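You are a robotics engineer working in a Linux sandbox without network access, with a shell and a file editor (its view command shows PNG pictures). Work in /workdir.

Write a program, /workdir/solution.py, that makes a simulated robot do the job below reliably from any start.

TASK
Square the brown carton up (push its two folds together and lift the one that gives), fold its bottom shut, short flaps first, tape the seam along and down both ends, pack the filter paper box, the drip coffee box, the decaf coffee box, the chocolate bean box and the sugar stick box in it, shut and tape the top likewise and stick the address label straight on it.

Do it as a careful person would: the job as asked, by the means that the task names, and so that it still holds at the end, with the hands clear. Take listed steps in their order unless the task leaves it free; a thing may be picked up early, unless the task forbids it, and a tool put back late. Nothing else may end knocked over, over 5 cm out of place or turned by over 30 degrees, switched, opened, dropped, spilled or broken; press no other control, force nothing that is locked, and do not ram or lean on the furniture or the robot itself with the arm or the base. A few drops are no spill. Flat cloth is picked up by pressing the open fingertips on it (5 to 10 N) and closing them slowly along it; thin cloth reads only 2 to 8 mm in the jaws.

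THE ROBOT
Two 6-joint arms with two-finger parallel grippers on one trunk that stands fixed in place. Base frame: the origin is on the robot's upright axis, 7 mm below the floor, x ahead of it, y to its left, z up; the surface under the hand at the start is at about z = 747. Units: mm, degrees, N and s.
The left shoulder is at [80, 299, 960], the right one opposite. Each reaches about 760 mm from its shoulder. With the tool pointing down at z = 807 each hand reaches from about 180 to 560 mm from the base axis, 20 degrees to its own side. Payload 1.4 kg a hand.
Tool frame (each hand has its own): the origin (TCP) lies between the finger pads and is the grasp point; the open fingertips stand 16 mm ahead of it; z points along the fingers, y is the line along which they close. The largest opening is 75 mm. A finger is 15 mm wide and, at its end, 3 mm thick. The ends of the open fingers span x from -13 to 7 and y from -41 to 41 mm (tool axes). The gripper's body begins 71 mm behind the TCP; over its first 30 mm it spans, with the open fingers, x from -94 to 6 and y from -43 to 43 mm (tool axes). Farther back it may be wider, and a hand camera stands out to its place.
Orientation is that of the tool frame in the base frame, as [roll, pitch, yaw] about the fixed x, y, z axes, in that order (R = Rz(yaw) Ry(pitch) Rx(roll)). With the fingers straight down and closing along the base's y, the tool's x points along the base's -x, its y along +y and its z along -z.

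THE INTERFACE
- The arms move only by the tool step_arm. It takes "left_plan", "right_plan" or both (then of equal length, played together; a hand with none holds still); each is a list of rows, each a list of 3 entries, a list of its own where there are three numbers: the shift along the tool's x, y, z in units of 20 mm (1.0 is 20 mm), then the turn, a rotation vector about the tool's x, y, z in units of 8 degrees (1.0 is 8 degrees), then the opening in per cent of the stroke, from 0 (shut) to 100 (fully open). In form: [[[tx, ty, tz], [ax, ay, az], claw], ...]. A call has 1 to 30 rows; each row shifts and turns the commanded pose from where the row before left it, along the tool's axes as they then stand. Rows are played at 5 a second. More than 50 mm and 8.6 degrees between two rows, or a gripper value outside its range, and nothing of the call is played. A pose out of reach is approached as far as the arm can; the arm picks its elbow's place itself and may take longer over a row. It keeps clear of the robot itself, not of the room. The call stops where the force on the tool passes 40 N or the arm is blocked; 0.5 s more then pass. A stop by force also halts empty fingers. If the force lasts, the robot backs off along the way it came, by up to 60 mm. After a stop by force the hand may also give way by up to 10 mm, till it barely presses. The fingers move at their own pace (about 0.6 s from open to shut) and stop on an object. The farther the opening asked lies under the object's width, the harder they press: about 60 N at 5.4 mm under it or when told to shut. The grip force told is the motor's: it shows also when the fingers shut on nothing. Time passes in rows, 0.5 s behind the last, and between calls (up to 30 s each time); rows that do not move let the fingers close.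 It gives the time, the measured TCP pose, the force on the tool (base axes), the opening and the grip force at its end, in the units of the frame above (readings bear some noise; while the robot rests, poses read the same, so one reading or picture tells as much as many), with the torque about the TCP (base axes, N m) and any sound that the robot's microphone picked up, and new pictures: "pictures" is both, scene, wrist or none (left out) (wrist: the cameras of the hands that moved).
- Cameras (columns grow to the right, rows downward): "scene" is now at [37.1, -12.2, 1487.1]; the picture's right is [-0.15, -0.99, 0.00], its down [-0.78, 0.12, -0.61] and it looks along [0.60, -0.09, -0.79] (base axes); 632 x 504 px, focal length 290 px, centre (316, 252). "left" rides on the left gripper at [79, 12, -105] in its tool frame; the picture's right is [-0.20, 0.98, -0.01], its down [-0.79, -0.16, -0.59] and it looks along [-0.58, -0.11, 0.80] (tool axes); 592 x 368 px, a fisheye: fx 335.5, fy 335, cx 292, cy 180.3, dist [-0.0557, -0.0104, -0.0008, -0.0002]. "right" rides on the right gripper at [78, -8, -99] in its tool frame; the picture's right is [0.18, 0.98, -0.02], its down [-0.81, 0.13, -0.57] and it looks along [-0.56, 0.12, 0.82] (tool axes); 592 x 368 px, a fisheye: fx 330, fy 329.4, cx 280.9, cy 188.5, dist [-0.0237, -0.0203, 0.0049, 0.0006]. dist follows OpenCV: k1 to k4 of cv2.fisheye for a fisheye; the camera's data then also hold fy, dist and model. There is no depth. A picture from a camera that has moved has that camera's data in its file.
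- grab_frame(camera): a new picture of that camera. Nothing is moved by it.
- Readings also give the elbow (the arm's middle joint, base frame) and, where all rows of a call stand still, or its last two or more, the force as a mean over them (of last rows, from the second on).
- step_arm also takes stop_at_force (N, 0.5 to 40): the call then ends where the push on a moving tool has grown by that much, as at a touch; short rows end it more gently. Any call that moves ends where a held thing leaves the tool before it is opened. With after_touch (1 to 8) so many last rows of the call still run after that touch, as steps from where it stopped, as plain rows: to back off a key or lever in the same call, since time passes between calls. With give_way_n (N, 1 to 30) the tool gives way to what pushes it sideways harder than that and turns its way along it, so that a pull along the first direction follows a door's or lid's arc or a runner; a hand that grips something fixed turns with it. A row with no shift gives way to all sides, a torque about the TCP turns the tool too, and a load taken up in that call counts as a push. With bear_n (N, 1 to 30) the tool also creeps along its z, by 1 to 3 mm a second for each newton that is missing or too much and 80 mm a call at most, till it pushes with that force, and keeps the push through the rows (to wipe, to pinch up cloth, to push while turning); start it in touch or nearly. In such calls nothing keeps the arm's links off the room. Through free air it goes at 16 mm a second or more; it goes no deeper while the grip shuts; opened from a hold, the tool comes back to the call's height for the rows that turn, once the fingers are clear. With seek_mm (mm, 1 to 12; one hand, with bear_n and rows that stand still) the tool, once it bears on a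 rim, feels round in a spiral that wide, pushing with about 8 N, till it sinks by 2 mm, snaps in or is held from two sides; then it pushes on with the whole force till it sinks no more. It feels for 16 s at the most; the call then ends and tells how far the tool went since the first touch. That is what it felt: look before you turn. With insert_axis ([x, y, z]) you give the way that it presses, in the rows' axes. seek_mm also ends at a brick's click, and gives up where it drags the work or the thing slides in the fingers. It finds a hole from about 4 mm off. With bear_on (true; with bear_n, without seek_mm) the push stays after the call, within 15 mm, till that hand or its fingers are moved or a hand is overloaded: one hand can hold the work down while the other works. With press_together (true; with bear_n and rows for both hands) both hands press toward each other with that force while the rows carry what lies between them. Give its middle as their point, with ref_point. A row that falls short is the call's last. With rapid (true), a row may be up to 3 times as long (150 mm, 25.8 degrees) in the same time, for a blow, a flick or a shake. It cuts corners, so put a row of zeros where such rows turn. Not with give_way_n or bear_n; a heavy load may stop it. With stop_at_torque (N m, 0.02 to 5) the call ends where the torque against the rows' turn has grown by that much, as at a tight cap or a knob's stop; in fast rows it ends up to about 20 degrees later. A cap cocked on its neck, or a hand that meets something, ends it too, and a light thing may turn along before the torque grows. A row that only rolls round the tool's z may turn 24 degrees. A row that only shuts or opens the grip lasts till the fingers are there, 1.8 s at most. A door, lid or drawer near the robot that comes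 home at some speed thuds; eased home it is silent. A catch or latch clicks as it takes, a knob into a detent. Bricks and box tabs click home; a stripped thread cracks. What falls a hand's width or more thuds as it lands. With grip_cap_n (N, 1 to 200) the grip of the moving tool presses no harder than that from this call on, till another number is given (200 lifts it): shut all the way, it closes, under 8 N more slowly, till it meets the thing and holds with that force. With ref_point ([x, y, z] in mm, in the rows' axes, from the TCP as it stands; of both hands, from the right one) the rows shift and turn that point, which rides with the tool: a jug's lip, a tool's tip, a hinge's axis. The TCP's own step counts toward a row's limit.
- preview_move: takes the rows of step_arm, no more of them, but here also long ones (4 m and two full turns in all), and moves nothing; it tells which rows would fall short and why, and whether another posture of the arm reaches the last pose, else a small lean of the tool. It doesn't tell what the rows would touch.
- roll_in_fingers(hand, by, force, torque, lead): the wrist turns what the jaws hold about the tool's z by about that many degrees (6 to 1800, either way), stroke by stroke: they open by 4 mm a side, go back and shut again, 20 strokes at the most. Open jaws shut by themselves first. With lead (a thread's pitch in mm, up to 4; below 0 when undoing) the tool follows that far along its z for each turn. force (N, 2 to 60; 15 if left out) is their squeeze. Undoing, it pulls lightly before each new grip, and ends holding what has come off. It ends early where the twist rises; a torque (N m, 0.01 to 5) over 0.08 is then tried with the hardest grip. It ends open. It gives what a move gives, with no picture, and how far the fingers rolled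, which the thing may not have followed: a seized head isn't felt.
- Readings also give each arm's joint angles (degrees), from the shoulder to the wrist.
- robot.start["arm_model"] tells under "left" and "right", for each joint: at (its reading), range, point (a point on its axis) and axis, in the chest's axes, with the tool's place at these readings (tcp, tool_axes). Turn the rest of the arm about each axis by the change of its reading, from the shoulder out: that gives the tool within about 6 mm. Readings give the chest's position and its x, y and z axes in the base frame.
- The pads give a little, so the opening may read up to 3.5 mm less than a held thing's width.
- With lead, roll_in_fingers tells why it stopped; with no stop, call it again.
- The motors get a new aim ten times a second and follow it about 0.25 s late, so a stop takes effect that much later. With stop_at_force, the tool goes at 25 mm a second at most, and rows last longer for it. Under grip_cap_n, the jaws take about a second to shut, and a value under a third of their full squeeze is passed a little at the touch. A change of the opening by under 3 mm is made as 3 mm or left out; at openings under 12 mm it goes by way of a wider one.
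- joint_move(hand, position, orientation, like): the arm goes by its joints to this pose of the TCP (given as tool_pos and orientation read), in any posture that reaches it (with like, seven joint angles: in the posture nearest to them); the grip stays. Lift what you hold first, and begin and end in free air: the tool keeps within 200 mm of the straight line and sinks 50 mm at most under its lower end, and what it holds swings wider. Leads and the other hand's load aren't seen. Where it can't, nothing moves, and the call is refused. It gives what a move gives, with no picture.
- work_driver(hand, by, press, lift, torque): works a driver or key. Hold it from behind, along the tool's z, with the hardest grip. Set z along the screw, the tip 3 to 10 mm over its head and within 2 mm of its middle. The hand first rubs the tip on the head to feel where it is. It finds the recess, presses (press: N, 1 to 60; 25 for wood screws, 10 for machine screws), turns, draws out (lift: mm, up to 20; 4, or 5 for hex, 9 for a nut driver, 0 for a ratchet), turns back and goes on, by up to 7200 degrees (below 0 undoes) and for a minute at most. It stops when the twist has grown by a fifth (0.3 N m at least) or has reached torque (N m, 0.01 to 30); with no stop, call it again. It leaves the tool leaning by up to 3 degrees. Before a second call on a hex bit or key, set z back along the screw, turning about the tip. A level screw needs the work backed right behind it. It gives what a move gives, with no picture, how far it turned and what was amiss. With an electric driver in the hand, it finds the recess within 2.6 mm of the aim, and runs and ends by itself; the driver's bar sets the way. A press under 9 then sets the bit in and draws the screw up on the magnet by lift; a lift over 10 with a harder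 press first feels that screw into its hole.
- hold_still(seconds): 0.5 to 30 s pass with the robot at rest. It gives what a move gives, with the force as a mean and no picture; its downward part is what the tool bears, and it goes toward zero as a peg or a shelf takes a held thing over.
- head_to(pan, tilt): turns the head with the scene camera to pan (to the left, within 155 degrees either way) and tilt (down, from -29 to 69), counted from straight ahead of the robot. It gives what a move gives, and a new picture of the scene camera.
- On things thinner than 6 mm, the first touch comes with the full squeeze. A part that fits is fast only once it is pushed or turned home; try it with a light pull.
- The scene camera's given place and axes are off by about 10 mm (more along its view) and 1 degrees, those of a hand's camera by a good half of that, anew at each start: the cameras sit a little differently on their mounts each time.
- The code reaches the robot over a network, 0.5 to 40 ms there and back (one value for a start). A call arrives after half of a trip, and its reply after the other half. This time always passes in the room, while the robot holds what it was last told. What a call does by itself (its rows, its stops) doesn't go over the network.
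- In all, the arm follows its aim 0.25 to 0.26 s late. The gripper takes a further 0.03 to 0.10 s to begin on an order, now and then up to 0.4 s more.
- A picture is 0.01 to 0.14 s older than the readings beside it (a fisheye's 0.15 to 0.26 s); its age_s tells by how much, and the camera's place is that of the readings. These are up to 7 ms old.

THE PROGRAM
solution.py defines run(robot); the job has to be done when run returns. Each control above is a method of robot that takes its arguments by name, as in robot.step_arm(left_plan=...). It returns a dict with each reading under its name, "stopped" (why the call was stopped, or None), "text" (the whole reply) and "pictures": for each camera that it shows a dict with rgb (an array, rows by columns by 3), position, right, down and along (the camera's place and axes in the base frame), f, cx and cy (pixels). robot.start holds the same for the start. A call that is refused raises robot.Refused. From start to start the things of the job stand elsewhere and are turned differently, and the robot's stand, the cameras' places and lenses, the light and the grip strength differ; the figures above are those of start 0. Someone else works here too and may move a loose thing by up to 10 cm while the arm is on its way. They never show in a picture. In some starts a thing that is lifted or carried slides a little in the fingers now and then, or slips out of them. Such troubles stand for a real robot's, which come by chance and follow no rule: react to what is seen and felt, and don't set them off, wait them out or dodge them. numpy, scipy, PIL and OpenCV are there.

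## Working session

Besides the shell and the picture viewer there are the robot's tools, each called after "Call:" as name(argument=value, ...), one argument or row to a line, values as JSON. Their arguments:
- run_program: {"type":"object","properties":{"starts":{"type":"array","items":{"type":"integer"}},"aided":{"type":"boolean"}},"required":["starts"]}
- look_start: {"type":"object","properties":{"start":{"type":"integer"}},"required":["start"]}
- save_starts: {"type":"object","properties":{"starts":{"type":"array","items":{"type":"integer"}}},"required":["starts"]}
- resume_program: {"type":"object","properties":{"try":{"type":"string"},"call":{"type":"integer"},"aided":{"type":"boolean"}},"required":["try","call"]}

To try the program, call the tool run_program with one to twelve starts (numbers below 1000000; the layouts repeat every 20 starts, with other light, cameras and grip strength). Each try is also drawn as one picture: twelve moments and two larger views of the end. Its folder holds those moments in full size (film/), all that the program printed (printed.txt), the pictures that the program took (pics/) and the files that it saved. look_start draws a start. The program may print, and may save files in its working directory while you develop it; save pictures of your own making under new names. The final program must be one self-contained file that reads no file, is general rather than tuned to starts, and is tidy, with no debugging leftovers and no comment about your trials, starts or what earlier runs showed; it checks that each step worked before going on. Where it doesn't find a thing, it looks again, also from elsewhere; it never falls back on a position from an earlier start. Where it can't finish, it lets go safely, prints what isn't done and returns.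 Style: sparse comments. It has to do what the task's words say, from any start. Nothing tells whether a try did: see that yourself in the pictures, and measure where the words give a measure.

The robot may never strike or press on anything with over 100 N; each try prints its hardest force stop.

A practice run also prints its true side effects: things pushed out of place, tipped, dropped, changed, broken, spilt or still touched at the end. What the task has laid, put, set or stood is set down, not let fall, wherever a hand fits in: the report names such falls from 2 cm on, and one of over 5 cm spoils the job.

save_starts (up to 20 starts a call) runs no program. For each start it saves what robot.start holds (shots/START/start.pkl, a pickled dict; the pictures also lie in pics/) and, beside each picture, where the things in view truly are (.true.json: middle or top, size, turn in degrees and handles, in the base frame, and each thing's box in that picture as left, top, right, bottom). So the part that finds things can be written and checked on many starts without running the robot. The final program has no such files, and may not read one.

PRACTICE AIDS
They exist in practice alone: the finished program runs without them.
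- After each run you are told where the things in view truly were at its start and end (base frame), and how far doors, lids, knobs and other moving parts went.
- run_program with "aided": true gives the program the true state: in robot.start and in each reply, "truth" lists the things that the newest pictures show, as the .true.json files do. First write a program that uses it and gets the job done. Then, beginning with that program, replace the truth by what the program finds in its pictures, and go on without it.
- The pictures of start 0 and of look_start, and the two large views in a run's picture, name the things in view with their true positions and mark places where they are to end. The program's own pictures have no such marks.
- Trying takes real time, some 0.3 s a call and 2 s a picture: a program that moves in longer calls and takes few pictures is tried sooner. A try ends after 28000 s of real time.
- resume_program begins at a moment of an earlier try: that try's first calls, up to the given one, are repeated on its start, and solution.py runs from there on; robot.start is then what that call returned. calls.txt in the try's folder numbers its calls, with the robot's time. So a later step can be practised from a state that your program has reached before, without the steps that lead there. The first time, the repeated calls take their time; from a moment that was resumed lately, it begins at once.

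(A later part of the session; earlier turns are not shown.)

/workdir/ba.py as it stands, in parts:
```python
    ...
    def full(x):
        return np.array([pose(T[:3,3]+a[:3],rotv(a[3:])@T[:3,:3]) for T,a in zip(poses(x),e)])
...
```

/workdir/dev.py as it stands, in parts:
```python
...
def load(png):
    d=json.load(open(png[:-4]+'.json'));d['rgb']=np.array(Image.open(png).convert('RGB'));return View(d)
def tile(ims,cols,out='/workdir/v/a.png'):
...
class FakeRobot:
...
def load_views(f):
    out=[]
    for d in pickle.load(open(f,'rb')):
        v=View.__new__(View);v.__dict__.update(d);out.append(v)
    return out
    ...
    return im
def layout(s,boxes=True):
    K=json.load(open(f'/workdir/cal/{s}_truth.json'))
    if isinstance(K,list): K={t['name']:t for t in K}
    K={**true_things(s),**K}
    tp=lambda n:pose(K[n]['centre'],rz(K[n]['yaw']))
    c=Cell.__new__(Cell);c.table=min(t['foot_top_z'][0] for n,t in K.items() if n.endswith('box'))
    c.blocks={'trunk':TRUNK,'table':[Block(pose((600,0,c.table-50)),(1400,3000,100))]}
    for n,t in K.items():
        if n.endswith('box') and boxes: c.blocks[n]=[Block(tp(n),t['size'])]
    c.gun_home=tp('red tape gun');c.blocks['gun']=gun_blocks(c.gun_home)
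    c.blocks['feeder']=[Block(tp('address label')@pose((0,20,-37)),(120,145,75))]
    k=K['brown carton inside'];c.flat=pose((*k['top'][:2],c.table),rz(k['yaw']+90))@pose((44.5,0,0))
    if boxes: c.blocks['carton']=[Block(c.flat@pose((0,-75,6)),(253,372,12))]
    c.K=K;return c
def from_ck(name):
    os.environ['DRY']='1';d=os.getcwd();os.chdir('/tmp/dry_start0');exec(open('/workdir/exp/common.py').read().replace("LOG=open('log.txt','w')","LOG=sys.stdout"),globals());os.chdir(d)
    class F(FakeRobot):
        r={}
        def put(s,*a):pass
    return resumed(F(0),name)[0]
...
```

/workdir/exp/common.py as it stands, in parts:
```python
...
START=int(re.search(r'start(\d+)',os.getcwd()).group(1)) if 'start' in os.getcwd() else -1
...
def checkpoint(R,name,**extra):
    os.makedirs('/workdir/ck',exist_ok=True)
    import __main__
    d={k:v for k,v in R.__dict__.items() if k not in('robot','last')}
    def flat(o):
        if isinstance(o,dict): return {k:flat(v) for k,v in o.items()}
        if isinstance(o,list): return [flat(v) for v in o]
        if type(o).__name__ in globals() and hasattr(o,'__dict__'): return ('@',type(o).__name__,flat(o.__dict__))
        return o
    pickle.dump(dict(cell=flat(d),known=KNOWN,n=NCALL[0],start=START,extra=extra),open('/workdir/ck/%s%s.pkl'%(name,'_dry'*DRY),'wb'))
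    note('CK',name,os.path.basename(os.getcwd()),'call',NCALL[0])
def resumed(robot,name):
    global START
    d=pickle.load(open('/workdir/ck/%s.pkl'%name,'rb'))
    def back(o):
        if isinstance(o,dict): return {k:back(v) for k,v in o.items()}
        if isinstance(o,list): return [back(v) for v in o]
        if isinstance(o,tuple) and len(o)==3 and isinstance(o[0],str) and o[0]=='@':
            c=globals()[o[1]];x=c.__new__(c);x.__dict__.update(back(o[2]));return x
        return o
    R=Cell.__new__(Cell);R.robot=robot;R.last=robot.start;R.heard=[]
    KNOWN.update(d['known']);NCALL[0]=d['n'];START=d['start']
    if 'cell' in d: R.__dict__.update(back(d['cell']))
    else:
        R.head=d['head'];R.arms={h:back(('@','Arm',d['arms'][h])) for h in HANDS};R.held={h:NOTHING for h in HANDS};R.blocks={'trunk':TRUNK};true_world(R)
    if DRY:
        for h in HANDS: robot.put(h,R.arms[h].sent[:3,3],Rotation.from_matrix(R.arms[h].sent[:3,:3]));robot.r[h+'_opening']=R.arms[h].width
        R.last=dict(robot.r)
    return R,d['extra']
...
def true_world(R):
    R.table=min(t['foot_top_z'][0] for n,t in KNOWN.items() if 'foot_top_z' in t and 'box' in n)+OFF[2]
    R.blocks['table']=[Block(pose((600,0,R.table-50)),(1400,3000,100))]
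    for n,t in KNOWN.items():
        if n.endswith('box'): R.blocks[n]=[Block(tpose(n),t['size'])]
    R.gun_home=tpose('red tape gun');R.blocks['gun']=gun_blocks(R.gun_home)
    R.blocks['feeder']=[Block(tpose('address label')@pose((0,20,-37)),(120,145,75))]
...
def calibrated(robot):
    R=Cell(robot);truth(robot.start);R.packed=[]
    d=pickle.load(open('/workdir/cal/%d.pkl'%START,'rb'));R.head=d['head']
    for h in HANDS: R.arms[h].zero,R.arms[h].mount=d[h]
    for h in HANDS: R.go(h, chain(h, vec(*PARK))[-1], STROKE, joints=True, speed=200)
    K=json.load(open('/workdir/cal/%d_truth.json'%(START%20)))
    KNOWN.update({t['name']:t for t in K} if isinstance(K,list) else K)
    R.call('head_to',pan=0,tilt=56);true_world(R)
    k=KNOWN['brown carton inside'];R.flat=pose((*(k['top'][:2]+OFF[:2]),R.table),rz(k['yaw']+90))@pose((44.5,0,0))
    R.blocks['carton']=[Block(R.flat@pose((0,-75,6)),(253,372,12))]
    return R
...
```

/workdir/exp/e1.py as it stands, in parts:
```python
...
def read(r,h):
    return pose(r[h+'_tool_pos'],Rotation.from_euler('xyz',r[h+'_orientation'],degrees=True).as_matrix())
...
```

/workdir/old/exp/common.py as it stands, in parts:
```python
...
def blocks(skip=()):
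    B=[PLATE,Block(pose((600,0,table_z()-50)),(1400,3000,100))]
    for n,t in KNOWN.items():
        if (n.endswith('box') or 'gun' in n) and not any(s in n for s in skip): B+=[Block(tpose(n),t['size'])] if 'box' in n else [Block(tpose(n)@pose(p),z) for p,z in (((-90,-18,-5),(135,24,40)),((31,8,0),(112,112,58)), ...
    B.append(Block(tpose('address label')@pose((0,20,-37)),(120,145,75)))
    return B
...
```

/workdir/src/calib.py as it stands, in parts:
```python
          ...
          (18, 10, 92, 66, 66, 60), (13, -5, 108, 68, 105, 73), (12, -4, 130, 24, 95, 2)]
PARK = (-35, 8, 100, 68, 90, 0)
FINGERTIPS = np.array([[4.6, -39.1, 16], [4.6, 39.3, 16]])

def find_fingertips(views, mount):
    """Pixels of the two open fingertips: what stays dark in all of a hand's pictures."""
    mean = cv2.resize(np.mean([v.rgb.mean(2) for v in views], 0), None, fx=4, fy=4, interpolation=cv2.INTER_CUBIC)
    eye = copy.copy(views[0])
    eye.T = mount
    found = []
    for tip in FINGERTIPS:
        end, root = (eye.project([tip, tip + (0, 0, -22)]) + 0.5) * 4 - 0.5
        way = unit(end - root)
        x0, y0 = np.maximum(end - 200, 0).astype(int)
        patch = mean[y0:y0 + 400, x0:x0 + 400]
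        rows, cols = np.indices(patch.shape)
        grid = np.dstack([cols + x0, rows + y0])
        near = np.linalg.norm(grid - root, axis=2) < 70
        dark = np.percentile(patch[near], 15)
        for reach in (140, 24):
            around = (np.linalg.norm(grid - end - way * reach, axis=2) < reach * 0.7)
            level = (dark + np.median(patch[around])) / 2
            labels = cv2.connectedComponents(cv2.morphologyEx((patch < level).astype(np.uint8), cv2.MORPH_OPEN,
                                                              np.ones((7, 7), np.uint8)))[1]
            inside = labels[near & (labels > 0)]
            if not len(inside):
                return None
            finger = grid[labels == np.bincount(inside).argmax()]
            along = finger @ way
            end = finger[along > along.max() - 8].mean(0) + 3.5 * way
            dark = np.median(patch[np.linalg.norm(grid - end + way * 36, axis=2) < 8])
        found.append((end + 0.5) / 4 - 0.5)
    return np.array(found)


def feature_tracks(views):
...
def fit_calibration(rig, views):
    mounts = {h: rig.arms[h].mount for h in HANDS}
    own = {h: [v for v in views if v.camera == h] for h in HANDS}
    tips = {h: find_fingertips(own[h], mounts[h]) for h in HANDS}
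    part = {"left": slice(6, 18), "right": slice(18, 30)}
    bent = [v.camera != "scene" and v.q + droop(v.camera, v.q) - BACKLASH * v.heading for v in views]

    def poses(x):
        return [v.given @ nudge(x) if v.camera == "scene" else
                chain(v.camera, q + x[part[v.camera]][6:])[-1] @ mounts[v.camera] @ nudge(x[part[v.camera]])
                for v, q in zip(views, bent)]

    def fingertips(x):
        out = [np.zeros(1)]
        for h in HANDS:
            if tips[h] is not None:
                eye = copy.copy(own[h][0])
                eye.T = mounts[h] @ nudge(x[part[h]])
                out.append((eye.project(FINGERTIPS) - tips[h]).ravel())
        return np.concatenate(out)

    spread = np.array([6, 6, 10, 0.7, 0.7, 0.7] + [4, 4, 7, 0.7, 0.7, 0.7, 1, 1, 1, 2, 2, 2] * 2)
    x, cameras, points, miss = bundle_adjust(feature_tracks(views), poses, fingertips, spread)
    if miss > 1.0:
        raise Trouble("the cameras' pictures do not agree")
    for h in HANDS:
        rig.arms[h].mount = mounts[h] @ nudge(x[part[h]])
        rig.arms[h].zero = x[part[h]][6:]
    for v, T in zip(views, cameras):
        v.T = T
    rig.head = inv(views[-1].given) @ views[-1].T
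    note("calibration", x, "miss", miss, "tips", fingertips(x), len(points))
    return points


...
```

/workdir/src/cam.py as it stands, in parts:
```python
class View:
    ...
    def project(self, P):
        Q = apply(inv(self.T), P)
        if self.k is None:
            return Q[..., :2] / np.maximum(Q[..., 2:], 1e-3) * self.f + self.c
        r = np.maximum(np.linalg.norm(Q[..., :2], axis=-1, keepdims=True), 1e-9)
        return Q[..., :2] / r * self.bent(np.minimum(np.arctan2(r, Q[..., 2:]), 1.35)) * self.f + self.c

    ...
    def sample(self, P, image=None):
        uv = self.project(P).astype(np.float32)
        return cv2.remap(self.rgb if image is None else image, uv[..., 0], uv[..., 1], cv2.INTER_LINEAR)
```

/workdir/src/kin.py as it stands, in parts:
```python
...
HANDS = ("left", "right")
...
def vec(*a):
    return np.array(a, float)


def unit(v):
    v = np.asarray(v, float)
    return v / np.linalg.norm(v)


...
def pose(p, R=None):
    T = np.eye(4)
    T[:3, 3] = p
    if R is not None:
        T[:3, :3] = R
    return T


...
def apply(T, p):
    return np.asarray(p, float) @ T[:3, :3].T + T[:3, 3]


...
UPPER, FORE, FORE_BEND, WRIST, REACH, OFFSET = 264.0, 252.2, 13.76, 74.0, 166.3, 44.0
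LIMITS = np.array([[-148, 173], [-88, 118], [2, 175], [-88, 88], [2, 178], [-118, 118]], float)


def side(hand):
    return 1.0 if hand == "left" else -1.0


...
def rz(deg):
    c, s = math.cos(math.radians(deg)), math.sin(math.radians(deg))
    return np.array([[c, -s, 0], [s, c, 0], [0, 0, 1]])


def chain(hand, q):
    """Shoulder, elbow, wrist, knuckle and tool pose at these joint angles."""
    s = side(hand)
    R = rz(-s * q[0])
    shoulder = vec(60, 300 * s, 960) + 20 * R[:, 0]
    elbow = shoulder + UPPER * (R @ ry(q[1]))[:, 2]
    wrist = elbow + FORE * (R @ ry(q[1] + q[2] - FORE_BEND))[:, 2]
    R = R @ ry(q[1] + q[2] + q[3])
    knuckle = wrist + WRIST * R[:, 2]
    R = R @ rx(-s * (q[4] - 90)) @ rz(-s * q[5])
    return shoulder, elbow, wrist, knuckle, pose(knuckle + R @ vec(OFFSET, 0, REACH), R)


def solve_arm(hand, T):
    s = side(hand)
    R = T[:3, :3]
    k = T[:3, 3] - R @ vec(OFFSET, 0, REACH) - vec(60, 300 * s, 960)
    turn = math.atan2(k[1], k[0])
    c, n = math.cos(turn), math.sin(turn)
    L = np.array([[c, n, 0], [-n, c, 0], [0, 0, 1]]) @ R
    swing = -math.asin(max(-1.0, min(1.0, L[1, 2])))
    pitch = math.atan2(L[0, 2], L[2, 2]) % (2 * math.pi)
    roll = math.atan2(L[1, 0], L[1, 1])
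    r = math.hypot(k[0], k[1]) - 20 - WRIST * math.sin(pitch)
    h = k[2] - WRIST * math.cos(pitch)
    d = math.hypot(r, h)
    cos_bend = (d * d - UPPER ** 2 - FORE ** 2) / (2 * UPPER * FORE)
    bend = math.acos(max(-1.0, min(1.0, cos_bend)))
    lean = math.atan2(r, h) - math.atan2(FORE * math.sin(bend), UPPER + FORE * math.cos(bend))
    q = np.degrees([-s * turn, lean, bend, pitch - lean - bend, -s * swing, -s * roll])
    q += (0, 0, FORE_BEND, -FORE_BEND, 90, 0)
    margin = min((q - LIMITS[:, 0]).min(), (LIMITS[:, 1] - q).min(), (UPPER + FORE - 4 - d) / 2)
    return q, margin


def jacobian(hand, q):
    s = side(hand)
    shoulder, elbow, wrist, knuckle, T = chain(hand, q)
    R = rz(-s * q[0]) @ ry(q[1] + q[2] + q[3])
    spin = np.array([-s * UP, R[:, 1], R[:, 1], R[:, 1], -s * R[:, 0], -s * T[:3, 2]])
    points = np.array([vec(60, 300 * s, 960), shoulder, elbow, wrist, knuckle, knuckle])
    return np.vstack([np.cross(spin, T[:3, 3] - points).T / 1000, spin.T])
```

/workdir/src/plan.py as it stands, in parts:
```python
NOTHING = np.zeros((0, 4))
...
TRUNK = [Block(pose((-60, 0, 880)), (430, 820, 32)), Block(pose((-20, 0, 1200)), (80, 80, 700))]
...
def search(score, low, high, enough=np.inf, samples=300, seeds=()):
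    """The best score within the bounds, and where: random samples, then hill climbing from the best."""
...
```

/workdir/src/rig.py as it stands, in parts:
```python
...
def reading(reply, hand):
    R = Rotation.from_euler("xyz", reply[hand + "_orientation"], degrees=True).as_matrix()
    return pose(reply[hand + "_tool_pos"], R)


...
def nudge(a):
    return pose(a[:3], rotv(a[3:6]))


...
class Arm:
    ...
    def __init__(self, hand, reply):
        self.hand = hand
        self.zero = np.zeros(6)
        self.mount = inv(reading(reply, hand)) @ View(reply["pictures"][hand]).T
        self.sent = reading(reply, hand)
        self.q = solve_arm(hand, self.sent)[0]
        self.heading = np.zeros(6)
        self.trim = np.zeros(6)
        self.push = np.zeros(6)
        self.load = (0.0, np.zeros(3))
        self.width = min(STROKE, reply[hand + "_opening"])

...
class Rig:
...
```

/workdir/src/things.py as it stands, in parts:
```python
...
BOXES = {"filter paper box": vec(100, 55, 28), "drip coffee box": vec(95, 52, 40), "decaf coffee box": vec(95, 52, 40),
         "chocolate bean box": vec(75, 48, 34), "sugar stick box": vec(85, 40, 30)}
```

```bash
cd /workdir && cp -r src old/src_062 && python3 - <<'EOF'
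def sub(p,*pairs):
    s=open(p).read()
    for a,b in zip(pairs[::2],pairs[1::2]):
        assert a in s,a
        s=s.replace(a,b)
    open(p,'w').write(s)
open('/workdir/ed.py','w').write('''def sub(p,*pairs):
    p='/workdir/'+(p if '/' in p or '.' in p else 'src/%s.py'%p);s=open(p).read()
    for a,b in zip(pairs[::2],pairs[1::2]):
        assert a in s,a
        s=s.replace(a,b)
    open(p,'w').write(s)
def put(p,name,text):
    import re
    p='/workdir/'+(p if '/' in p or '.' in p else 'src/%s.py'%p);s=open(p).read()
    m=re.search(r'^(def|class) %s\\b.*?(?=^\\S|\\Z)'%name,s,re.S|re.M)
    assert m,name
    s=s[:m.start()]+(text.strip('\\n')+'\\n\\n\\n' if text else '')+s[m.end():]
    open(p,'w').write(s.rstrip('\\n')+'\\n')
''')
sub('/workdir/src/kin.py',
'''[-118, 118]], float)
''','''[-118, 118]], float)
# Filled in by the calibration: how each arm's foot and joints lie off their readings.
FOOTING = {hand: np.eye(4) for hand in HANDS}
ZERO = {hand: np.zeros(6) for hand in HANDS}
''',
'''def chain(hand, q):
    """Shoulder, elbow, wrist, knuckle and tool pose at these joint angles."""
    s = side(hand)
    R = rz(-s * q[0])
    shoulder = vec(60, 300 * s, 960) + 20 * R[:, 0]''',
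'''def foot(hand):
    return vec(60, 300 * side(hand), 960)


def chain(hand, q):
    """Shoulder, elbow, wrist, knuckle and tool pose at these joint angles."""
    s = side(hand)
    R = FOOTING[hand][:3, :3] @ rz(-s * q[0])
    shoulder = apply(FOOTING[hand], foot(hand)) + 20 * R[:, 0]''',
'''    s = side(hand)
    R = T[:3, :3]
    k = T[:3, 3] - R @ vec(OFFSET, 0, REACH) - vec(60, 300 * s, 960)''',
'''    s, F = side(hand), FOOTING[hand]
    R = F[:3, :3].T @ T[:3, :3]
    k = (T[:3, 3] - F[:3, 3]) @ F[:3, :3] - R @ vec(OFFSET, 0, REACH) - foot(hand)''',
'''    margin = min((q - LIMITS[:, 0]).min(), (LIMITS[:, 1] - q).min(), (UPPER + FORE - 4 - d) / 2)
    return q, margin''','''    read = q - ZERO[hand]
    return q, min((read - LIMITS[:, 0]).min(), (LIMITS[:, 1] - read).min(), (UPPER + FORE - 4 - d) / 2)''',
'[vec(60, 300 * s, 960), shoulder,','[shoulder, shoulder,')
sub('/workdir/src/rig.py',
'    return pose(reply[hand + "_tool_pos"], R)','    return FOOTING[hand] @ pose(reply[hand + "_tool_pos"], R)',
'        self.zero = np.zeros(6)\n','',
'self.zero','ZERO[self.hand]')
sub('/workdir/src/calib.py',
'''    part = {"left": slice(6, 18), "right": slice(18, 30)}''','''    part = {"left": slice(6, 23), "right": slice(23, 40)}''',
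'''    def poses(x):
        return [v.given @ nudge(x) if v.camera == "scene" else
                chain(v.camera, q + x[part[v.camera]][6:])[-1] @ mounts[v.camera] @ nudge(x[part[v.camera]])
                for v, q in zip(views, bent)]''','''    def footing(h, x):
        return pose(foot(h)) @ nudge(np.r_[x[part[h]][12:], 0] + (0, 0, 0, 0, -0.6, 0)) @ pose(-foot(h))

    def camera(h, q, x):
        return footing(h, x) @ chain(h, q + x[part[h]][6:12])[-1] @ mounts[h] @ nudge(x[part[h]])

    def poses(x):
        return [v.given @ nudge(x) if v.camera == "scene" else camera(v.camera, q, x) for v, q in zip(views, bent)]''',
'[4, 4, 7, 0.7, 0.7, 0.7, 1, 1, 1, 2, 2, 2] * 2)','[4, 4, 7, 0.7, 0.7, 0.7, 0.4, 0.4, 0.4, 2, 2, 2, 10, 4, 3, 0.3, 0.4] * 2)',
'''        rig.arms[h].zero = x[part[h]][6:]''','''        FOOTING[h], ZERO[h] = footing(h, x), x[part[h]][6:12]
        rig.arms[h].sent = FOOTING[h] @ rig.arms[h].sent''')
EOF
cat > /tmp/a.py <<'EOF'
exec(open('/workdir/dev.py').read())
V=load_views('cal/9_views.pkl');R=Rig(FakeRobot(9));ims=[]
for h in HANDS:
    own=[v for v in V if v.camera==h];print(h,find_fingertips(own,R.arms[h].mount))
    ims.append(np.mean([v.rgb for v in own],0).astype(np.uint8))
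tile(ims,2)
EOF
python3 /tmp/a.py 2>&1 | grep -v -i -e warn -e "^  "
```

```text
left [[222.88 135.62]
 [408.16 111.59]]
right None
```

View /workdir/v/a.png

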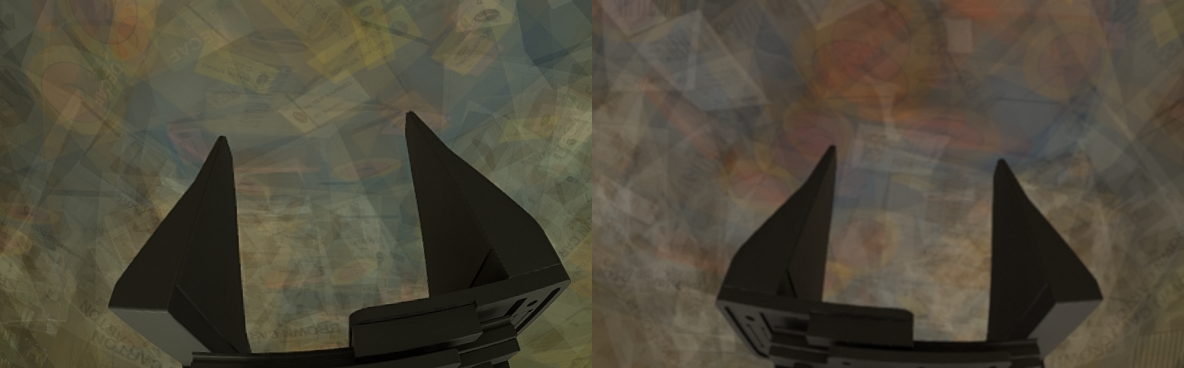

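```bash
cd /workdir && python3 - <<'EOF'
from ed import *
sub('calib','''    mean = cv2.resize(np.mean([v.rgb.mean(2) for v in views], 0), None, fx=4, fy=4, interpolation=cv2.INTER_CUBIC)''',
'''    brighter = np.sort([v.rgb.max(2) for v in views], 0)[len(views) // 2:]
    mean = cv2.resize(brighter.mean(0), None, fx=4, fy=4, interpolation=cv2.INTER_CUBIC)''',
'''            finger = grid[labels == np.bincount(inside).argmax()]
''','''            finger = grid[labels == np.bincount(inside).argmax()]
            if ((finger - root) @ way).max() > 330:
                return None
''')
sub('dev.py','def layout(s,boxes=True):','''def use_cal(s):
    d=pickle.load(open(f'/workdir/cal/{s}.pkl','rb'))
    for h in HANDS: ZERO[h],_,FOOTING[h]=d[h]
    return d
def layout(s,boxes=True):''')
sub('exp/common.py',"for h in HANDS: R.arms[h].zero,R.arms[h].mount=d[h]","for h in HANDS: ZERO[h],R.arms[h].mount,FOOTING[h]=d[h];R.arms[h].sent=FOOTING[h]@R.arms[h].sent",
"pickle.dump(dict(cell=","pickle.dump(dict(cal=(ZERO,FOOTING),cell=",
"    if 'cell' in d: R.__dict__.update(back(d['cell']))\n    else:\n        R.head=d['head'];R.arms={h:back(('@','Arm',d['arms'][h])) for h in HANDS};R.held={h:NOTHING for h in HANDS};R.blocks={'trunk':TRUNK};true_world(R)",
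"""    R.__dict__.update(back(d['cell']))
    if 'cal' in d: ZERO.update(d['cal'][0]);FOOTING.update(d['cal'][1])
    else:
        c=pickle.load(open('/workdir/cal/%d.pkl'%START,'rb'));R.head=c['head']
        for h in HANDS: ZERO[h],R.arms[h].mount,FOOTING[h]=c[h];R.arms[h].sent=FOOTING[h]@R.arms[h].sent""")
EOF
cat > recal.py <<'EOF'
exec(open('/workdir/dev.py').read())
for s in map(int,sys.argv[1:]):
    for h in HANDS: FOOTING[h],ZERO[h]=np.eye(4),np.zeros(6)
    V=load_views(f'cal/{s}_views.pkl');R=Rig(FakeRobot(s));note=lambda *a:print(s,round(a[3],2),a[5].round(1)[1:],a[6])
    P=fit_calibration(R,V)
    pickle.dump({'head':R.head,'points':P,**{h:(ZERO[h],R.arms[h].mount,FOOTING[h]) for h in HANDS}},open(f'cal/{s}.pkl','wb'))
    pickle.dump([v.__dict__ for v in V],open(f'cal/{s}_fitted.pkl','wb'))
EOF
export OMP_NUM_THREADS=1; python3 recal.py 0 1 2 3 4 5 6 7 8 9 > /tmp/o1 & python3 recal.py 10 11 12 13 14 15 16 17 18 19 > /tmp/o2; wait; cat /tmp/o1 /tmp/o2
python3 - <<'EOF'
exec(open('/workdir/dev.py').read())
tile([load_views(f'cal/{s}_fitted.pkl')[-1].rgb[120:400,70:580] for s in range(0,12)],3)
EOF
```

```text
0 0.27 [-0.8 -0.4 -0.3 -0.4  0.2 -0.1  0.1 -0.3] 447
1 0.27 [-0.8 -0.4 -0.7 -0.2  0.4 -0.  -0.3  0.2] 506
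2 0.26 [-0.5 -0.9 -0.6  0.4 -0.1 -0.7 -0.  -1. ] 598
3 0.28 [-0.8  0.2 -0.6  0.5  0.7 -0.4 -0.1 -0.4] 515
4 0.25 [-0.8 -1.2  0.1  0.   0.4 -0.1  0.1 -0.2] 468
5 0.24 [-0.6 -0.5  0.3  0.7  0.7 -0.7  0.  -0.3] 412
6 0.29 [-0.8 -1.  -0.1 -0.1  0.1 -0.3  0.3 -0.2] 445
7 0.25 [-0.2 -0.8 -0.6  0.1  0.  -0.1 -0.2 -0.5] 473
8 0.27 [-0.3 -0.8 -0.4  0.2  0.  -0.2 -0.3  0.2] 477
9 0.25 [-0.5  0.1 -0.2  0.3] 315
10 0.25 [-0.7 -0.4 -0.6  0.1 -0.2  0.4  0.1 -0.3] 478
11 0.26 [-0.2 -1.2 -0.1  0.8  0.4  0.  -0.3  0.2] 368
12 0.26 [-0.8 -0.7 -0.8  0.   0.3  0.   0.1 -0.3] 478
13 0.27 [-0.3 -0.8 -0.7  0.3  0.6 -0.  -0.1  0.3] 399
14 0.26 [-0.2 -1.2 -0.7 -0.1 -0.1  0.1 -0.6 -0.2] 494
15 0.26 [-0.2 -1.   0.4  0.1  0.3 -0.3  0.3 -0.4] 479
16 0.26 [-0.5 -0.5 -0.5  0.4 -0.1 -0.3 -0.6 -0.8] 531
17 0.28 [-0.6 -1.2 -0.3 -0.6  0.2 -0.2 -0.1  0.2] 379
18 0.27 [-0.6 -0.5 -0.8  0.3  0.2  0.1  0.3 -0.1] 444
19 0.27 [ 0.  -0.2 -0.8  0.1 -0.1 -0.  -0.2  0.3] 402
numpy/_core/fromnumeric.py:3860: RuntimeWarning: Mean of empty slice.
  return _methods._mean(a, axis=axis, dtype=dtype,
numpy/_core/_methods.py:144: RuntimeWarning: invalid value encountered in scalar divide
  ret = ret.dtype.type(ret / rcount)
```

View /workdir/v/a.png

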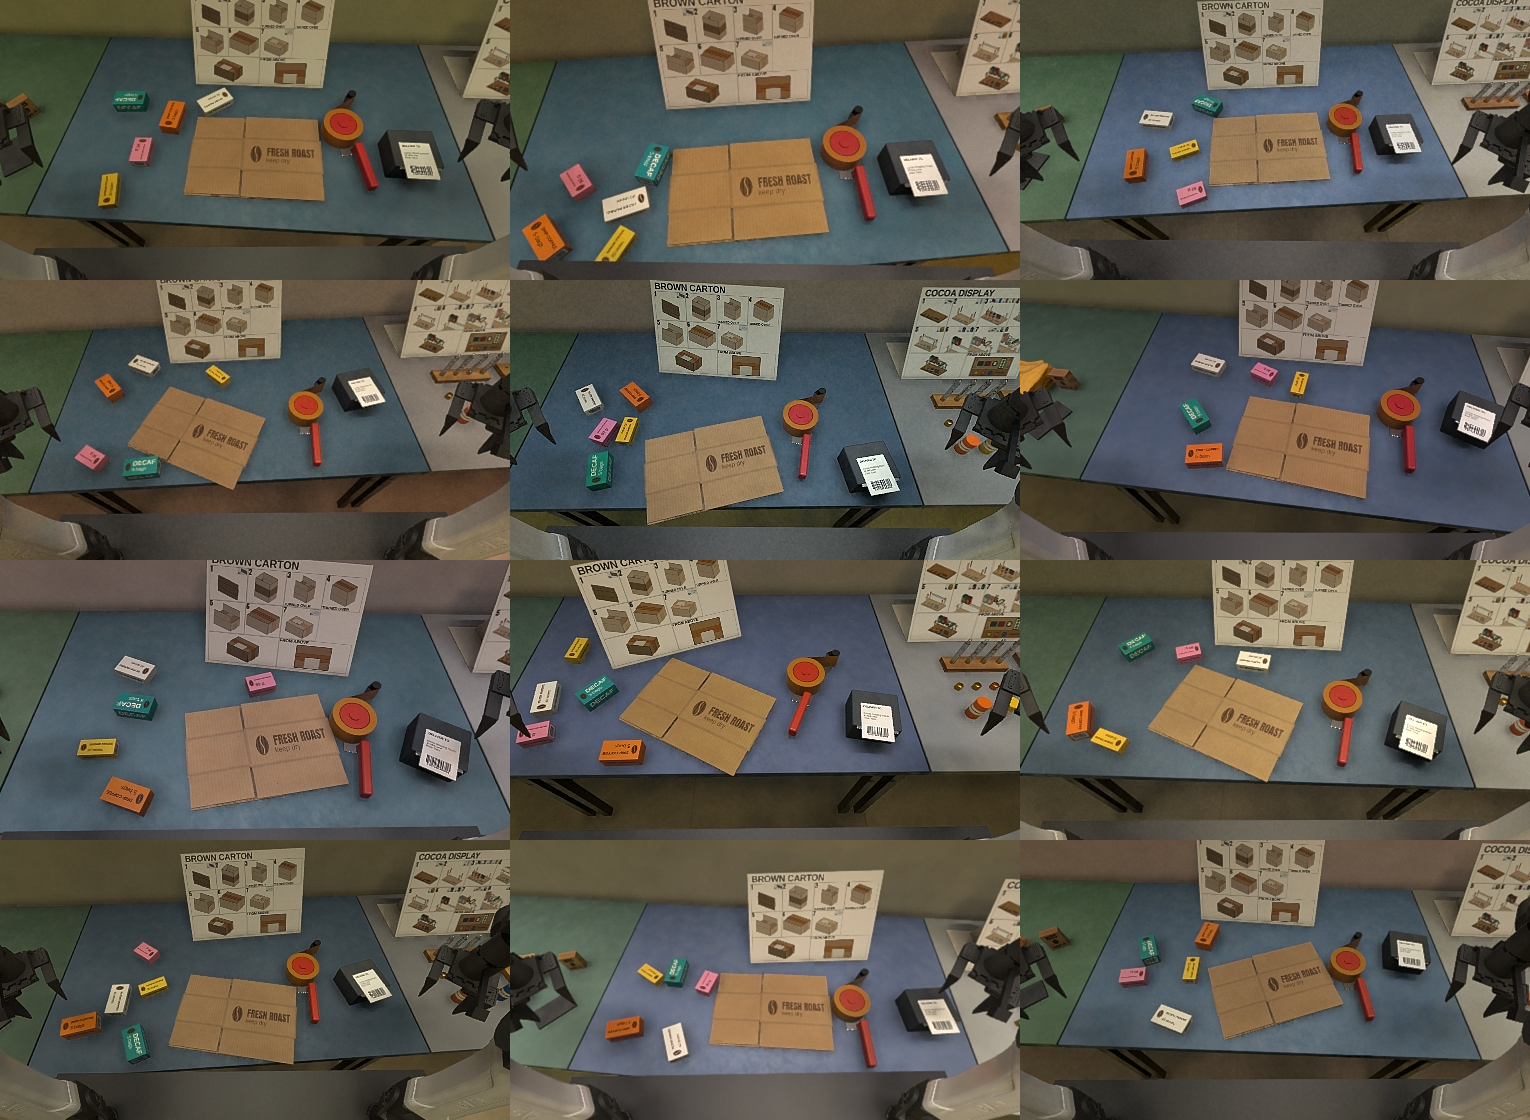

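```bash
cd /workdir && python3 - <<'EOF'
from ed import *
put('calib','find_fingertips','''
def find_fingertips(views, mount):
    """Pixels of the two open fingertips: what stays the same in all of a hand's pictures."""
    stack = np.sort([cv2.GaussianBlur(v.rgb, (0, 0), 0.6) for v in views], 0).astype(np.float32)
    change = (stack[-4:].mean(0) - stack[:4].mean(0)).sum(2)
    change = cv2.resize(change, None, fx=4, fy=4, interpolation=cv2.INTER_CUBIC)
    eye = copy.copy(views[0])
    eye.T = mount
    found = []
    for point in FINGERTIPS:
        end, root = (eye.project([point, point + (0, 0, -30)]) + 0.5) * 4 - 0.5
        way = unit(end - root)
        x0, y0 = np.maximum(end - 240, 0).astype(int)
        patch = change[y0:y0 + 480, x0:x0 + 480]
        grid = np.dstack(np.indices(patch.shape)[::-1]) + (x0, y0)
        near = np.linalg.norm(grid - root, axis=2) < 120
        still = np.percentile(patch[near], 5)
        for reach, share in ((140, 0.3), (28, 0.5)):
            level = still + share * (np.median(patch[np.linalg.norm(grid - end - way * reach, axis=2) < reach * 0.6]) - still)
            labels = cv2.connectedComponents(opened(patch < level, 7))[1]
            inside = labels[near & (labels > 0)]
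            if not len(inside):
                return None
            finger = grid[labels == np.bincount(inside).argmax()]
            along = finger @ way
            before, end = end, finger[along > along.max() - 8].mean(0) + 4.5 * way
            if np.linalg.norm(end - before) > reach + 20:
                return None
        found.append((end + 0.5) / 4 - 0.5)
    return np.array(found)
''')
sub('calib','PARK = (-35, 8, 100, 68, 90, 0)','PARK = (-50, -5, 105, 72, 90, 0)')
open('src/cam.py','a').write('''

def opened(mask, size):
    return cv2.morphologyEx(mask.astype(np.uint8), cv2.MORPH_OPEN, np.ones((size, size), np.uint8))
''')
EOF
export OMP_NUM_THREADS=1; python3 recal.py 0 1 2 3 4 5 6 7 8 9 > /tmp/o1 & python3 recal.py 10 11 12 13 14 15 16 17 18 19 > /tmp/o2; wait; cat /tmp/o1 /tmp/o2 | sed -n '1p;3p;6p;10p;12p;18p'; cat /tmp/o1 /tmp/o2 | awk '{print NF}' | tr '\n' ' '
cat > /tmp/a.py <<'EOF'
exec(open('/workdir/dev.py').read())
S={}
for s in range(20):
    c=layout(s);V=load_views(f'cal/{s}_fitted.pkl')
    R={n:(c.blocks[n][0].T,BOXES[n]*(.3,.25,.5)) for n in BOXES}
    R['carton']=(c.flat,(80,60,10));R['hub']=(c.gun_home@pose((31,12,0)),(15,15,29));R['label']=(pose(c.K['address label']['centre']),(20,20,0));R['table']=(c.flat@pose((0,0,0)),(250,550,0))
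    for n,(F,h) in R.items():
        P=apply(F,np.dstack([*np.meshgrid(np.linspace(-h[0],h[0],15),np.linspace(-h[1],h[1],9)),np.full((9,15),h[2])]))
        for cam in ('scene','left','right'):
            vs=[v for v in V if v.camera==cam and (cam=='scene' or (np.abs(v.project(F[:3,3])-(295,60))<(200,45)).all())]
            if vs and not(n=='table' and cam!='scene'): S.setdefault((n,cam=='scene'),[]).append(np.median(np.vstack([v.sample(P).reshape(-1,3) for v in vs[-2:]]),0))
for k,a in S.items():
    a=np.log(np.array(a)+8);f=np.c_[a[:,0]-a[:,1],a[:,2]-a[:,1],np.exp(a).max(1)];print(k[0][:6],k[1],len(a),f.mean(0),f.std(0),f.min(0),f.max(0))
print([round(load_views(f'cal/{s}_fitted.pkl')[-1].f[0]) for s in range(20)]);print(layout(0).K['label feeder'],layout(0).K['address label'],layout(5).K.get('carton leaflet'))
EOF
python3 /tmp/a.py
```

```text
0 0.27 [-0.7 -0.3 -0.2 -0.4  0.  -0.1  0.4 -0.4] 447
2 0.26 [-0.5 -0.8 -0.5  0.5 -0.4 -0.5  0.2 -0.7] 597
5 0.24 [-0.7 -0.4  0.4  0.7  0.6 -0.6  0.1 -0.4] 412
9 0.25 [-0.6  0.2 -0.1  0.3 -0.9 -0.5 -0.   0.5] 315
11 0.26 [-0.3 -0.7  0.1  1.1  0.2  0.  -0.2  0.2] 368
17 0.28 [-1.  -1.   0.4 -0.8  0.1 -0.1 -0.   0.2] 379
11 11 11 7 11 11 11 11 11 11 11 11 11 11 7 11 11 11 11 12 filter True 20 [  0.11  -0.17 187.45] [ 0.08  0.12 59.25] [-0.   -0.54 20.5 ] [  0.36  -0.05 255.  ]
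drip c True 20 [  0.64  -1.11 156.3 ] [ 0.08  0.21 52.78] [ 0.47 -1.46 38.5 ] [  0.8   -0.83 228.  ]
drip c False 17 [  0.56  -1.04 196.71] [ 0.05  0.35 20.18] [  0.5   -1.95 148.  ] [  0.69  -0.37 240.  ]
decaf  True 20 [ -0.48  -0.13 134.07] [ 0.14  0.05 18.92] [-0.89 -0.23 93.5 ] [ -0.32  -0.02 175.  ]
decaf  False 26 [ -0.57  -0.12 152.15] [ 0.19  0.07 19.9 ] [ -1.17  -0.25 121.  ] [ -0.26   0.04 190.  ]
chocol True 20 [  0.52   0.08 191.38] [ 0.08  0.07 44.59] [ 0.36 -0.06 19.5 ] [  0.77   0.22 260.  ]
chocol False 21 [  0.44   0.05 215.5 ] [ 0.06  0.06 31.32] [  0.33  -0.05 148.  ] [  0.56   0.16 261.  ]
sugar  True 20 [  0.26  -1.19 171.05] [ 0.06  0.15 66.8 ] [ 0.2  -1.53 39.  ] [  0.42  -0.91 250.  ]
sugar  False 21 [  0.19  -1.12 211.12] [ 0.04  0.24 18.9 ] [  0.13  -1.61 181.  ] [  0.29  -0.73 262.  ]
carton True 20 [  0.26  -0.38 159.1 ] [ 0.04  0.07 12.61] [  0.16  -0.5  142.  ] [  0.33  -0.22 184.  ]
carton False 36 [  0.22  -0.4  161.69] [ 0.05  0.07 18.98] [  0.12  -0.56 123.  ] [  0.32  -0.27 193.  ]
hub True 20 [  1.08  -0.22 175.25] [ 0.1   0.17 16.28] [  0.89  -0.56 141.  ] [  1.25   0.1  221.  ]
hub False 34 [  1.04  -0.28 177.82] [ 0.13  0.2  19.83] [  0.57  -0.66 139.5 ] [  1.26   0.08 210.  ]
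label True 20 [  0.05  -0.09 226.5 ] [ 0.04  0.04 24.27] [ -0.06  -0.19 168.  ] [  0.13  -0.02 262.  ]
table True 20 [-0.11  0.   96.08] [ 0.06  0.07 11.92] [-0.23 -0.14 78.5 ] [ -0.03   0.11 122.  ]
filter False 16 [  0.04  -0.12 223.41] [ 0.04  0.06 26.57] [ -0.02  -0.23 173.  ] [  0.12  -0.01 261.  ]
label False 9 [ -0.01  -0.06 246.22] [ 0.03  0.04 16.16] [ -0.07  -0.12 224.  ] [  0.02   0.   262.  ]
[290, 320, 265, 267, 281, 301, 315, 302, 305, 246, 253, 267, 247, 303, 265, 297, 264, 322, 315, 286]
{'name': 'label feeder', 'centre': [407.0, -430.0, 784.0], 'size': [120.0, 118.0, 75.0], 'yaw': -94.0, 'tilt': 0, 'foot_top_z': [747.0, 822.0]} {'name': 'address label', 'centre': [374.0, -428.0, 822.0], 'size': [76.0, 100.0, 0.0], 'yaw': -94.0, 'tilt': 0, 'foot_top_z': [821.0, 823.0]} None
```

```bash
cd /workdir && python3 - <<'EOF'
from ed import *
s=open('src/calib.py').read()
a=s.index("        for reach, share in");b=s.index("        found.append((end + 0.5)")
s=s[:a]+'''        beyond = np.median(patch[np.linalg.norm(grid - end - 140 * way, axis=2) < 85])
        labels = cv2.connectedComponents(opened(patch < still + 0.22 * (beyond - still), 7))[1]
        inside = labels[near & (labels > 0)]
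        if not len(inside):
            return None
        finger = grid[labels == np.bincount(inside).argmax()]
        rough = finger[finger @ way > (finger @ way).max() - 8].mean(0)
        if np.linalg.norm(rough - end) > 160:
            return None
        line = rough + np.outer(np.arange(-12, 28), way)
        end = line[2 + np.convolve(change[tuple(line.round().astype(int).T[::-1])], (1, 1, 0, -1, -1), "valid").argmax()]
'''+s[b:]
open('src/calib.py','w').write(s)
EOF
cat > /tmp/a.py <<'EOF'
exec(open('/workdir/dev.py').read())
E=[]
for s in range(20):
    V=load_views(f'cal/{s}_views.pkl');R=Rig(FakeRobot(s));c=pickle.load(open(f'cal/{s}.pkl','rb'));e=[]
    for h in HANDS:
        own=[v for v in V if v.camera==h];t=find_fingertips(own,R.arms[h].mount);own[0].T=c[h][1]
        e+=list((own[0].project(FINGERTIPS)-t).ravel()) if t is not None else [np.nan]*4
    E.append(e)
E=np.array(E);print(E.mean(0),E.std(0),np.abs(E).max(1))
ims=[]
for s in (1,8,10,6):
    v=load_views(f'cal/{s}_fitted.pkl')[-1];g=np.log(v.rgb.astype(np.float32)+8)
    ims+=[np.clip(x[150:380,90:470],0,255).astype(np.uint8) for x in (128+150*(g[...,0]-g[...,1]),170+130*(g[...,2]-g[...,1]),v.rgb.min(2))]
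tile([cv2.applyColorMap(i,cv2.COLORMAP_TURBO)[...,::-1] for i in ims],3)
EOF
python3 /tmp/a.py; ls runs/061_start0/pics | head -5
```

```text
[-0.68 -0.71 -0.41  0.13  0.02  0.01  0.13 -0.14] [0.43 0.62 0.42 0.53 0.38 0.53 0.39 0.41] [0.85 0.82 1.   1.25 1.05 1.03 1.12 1.24 1.22 0.71 1.   1.7  1.21 0.97 2.14 1.46 0.88 1.43 1.01 0.84]
246_scene.json
246_scene.png
249_scene.json
249_scene.png
259_scene.json
```

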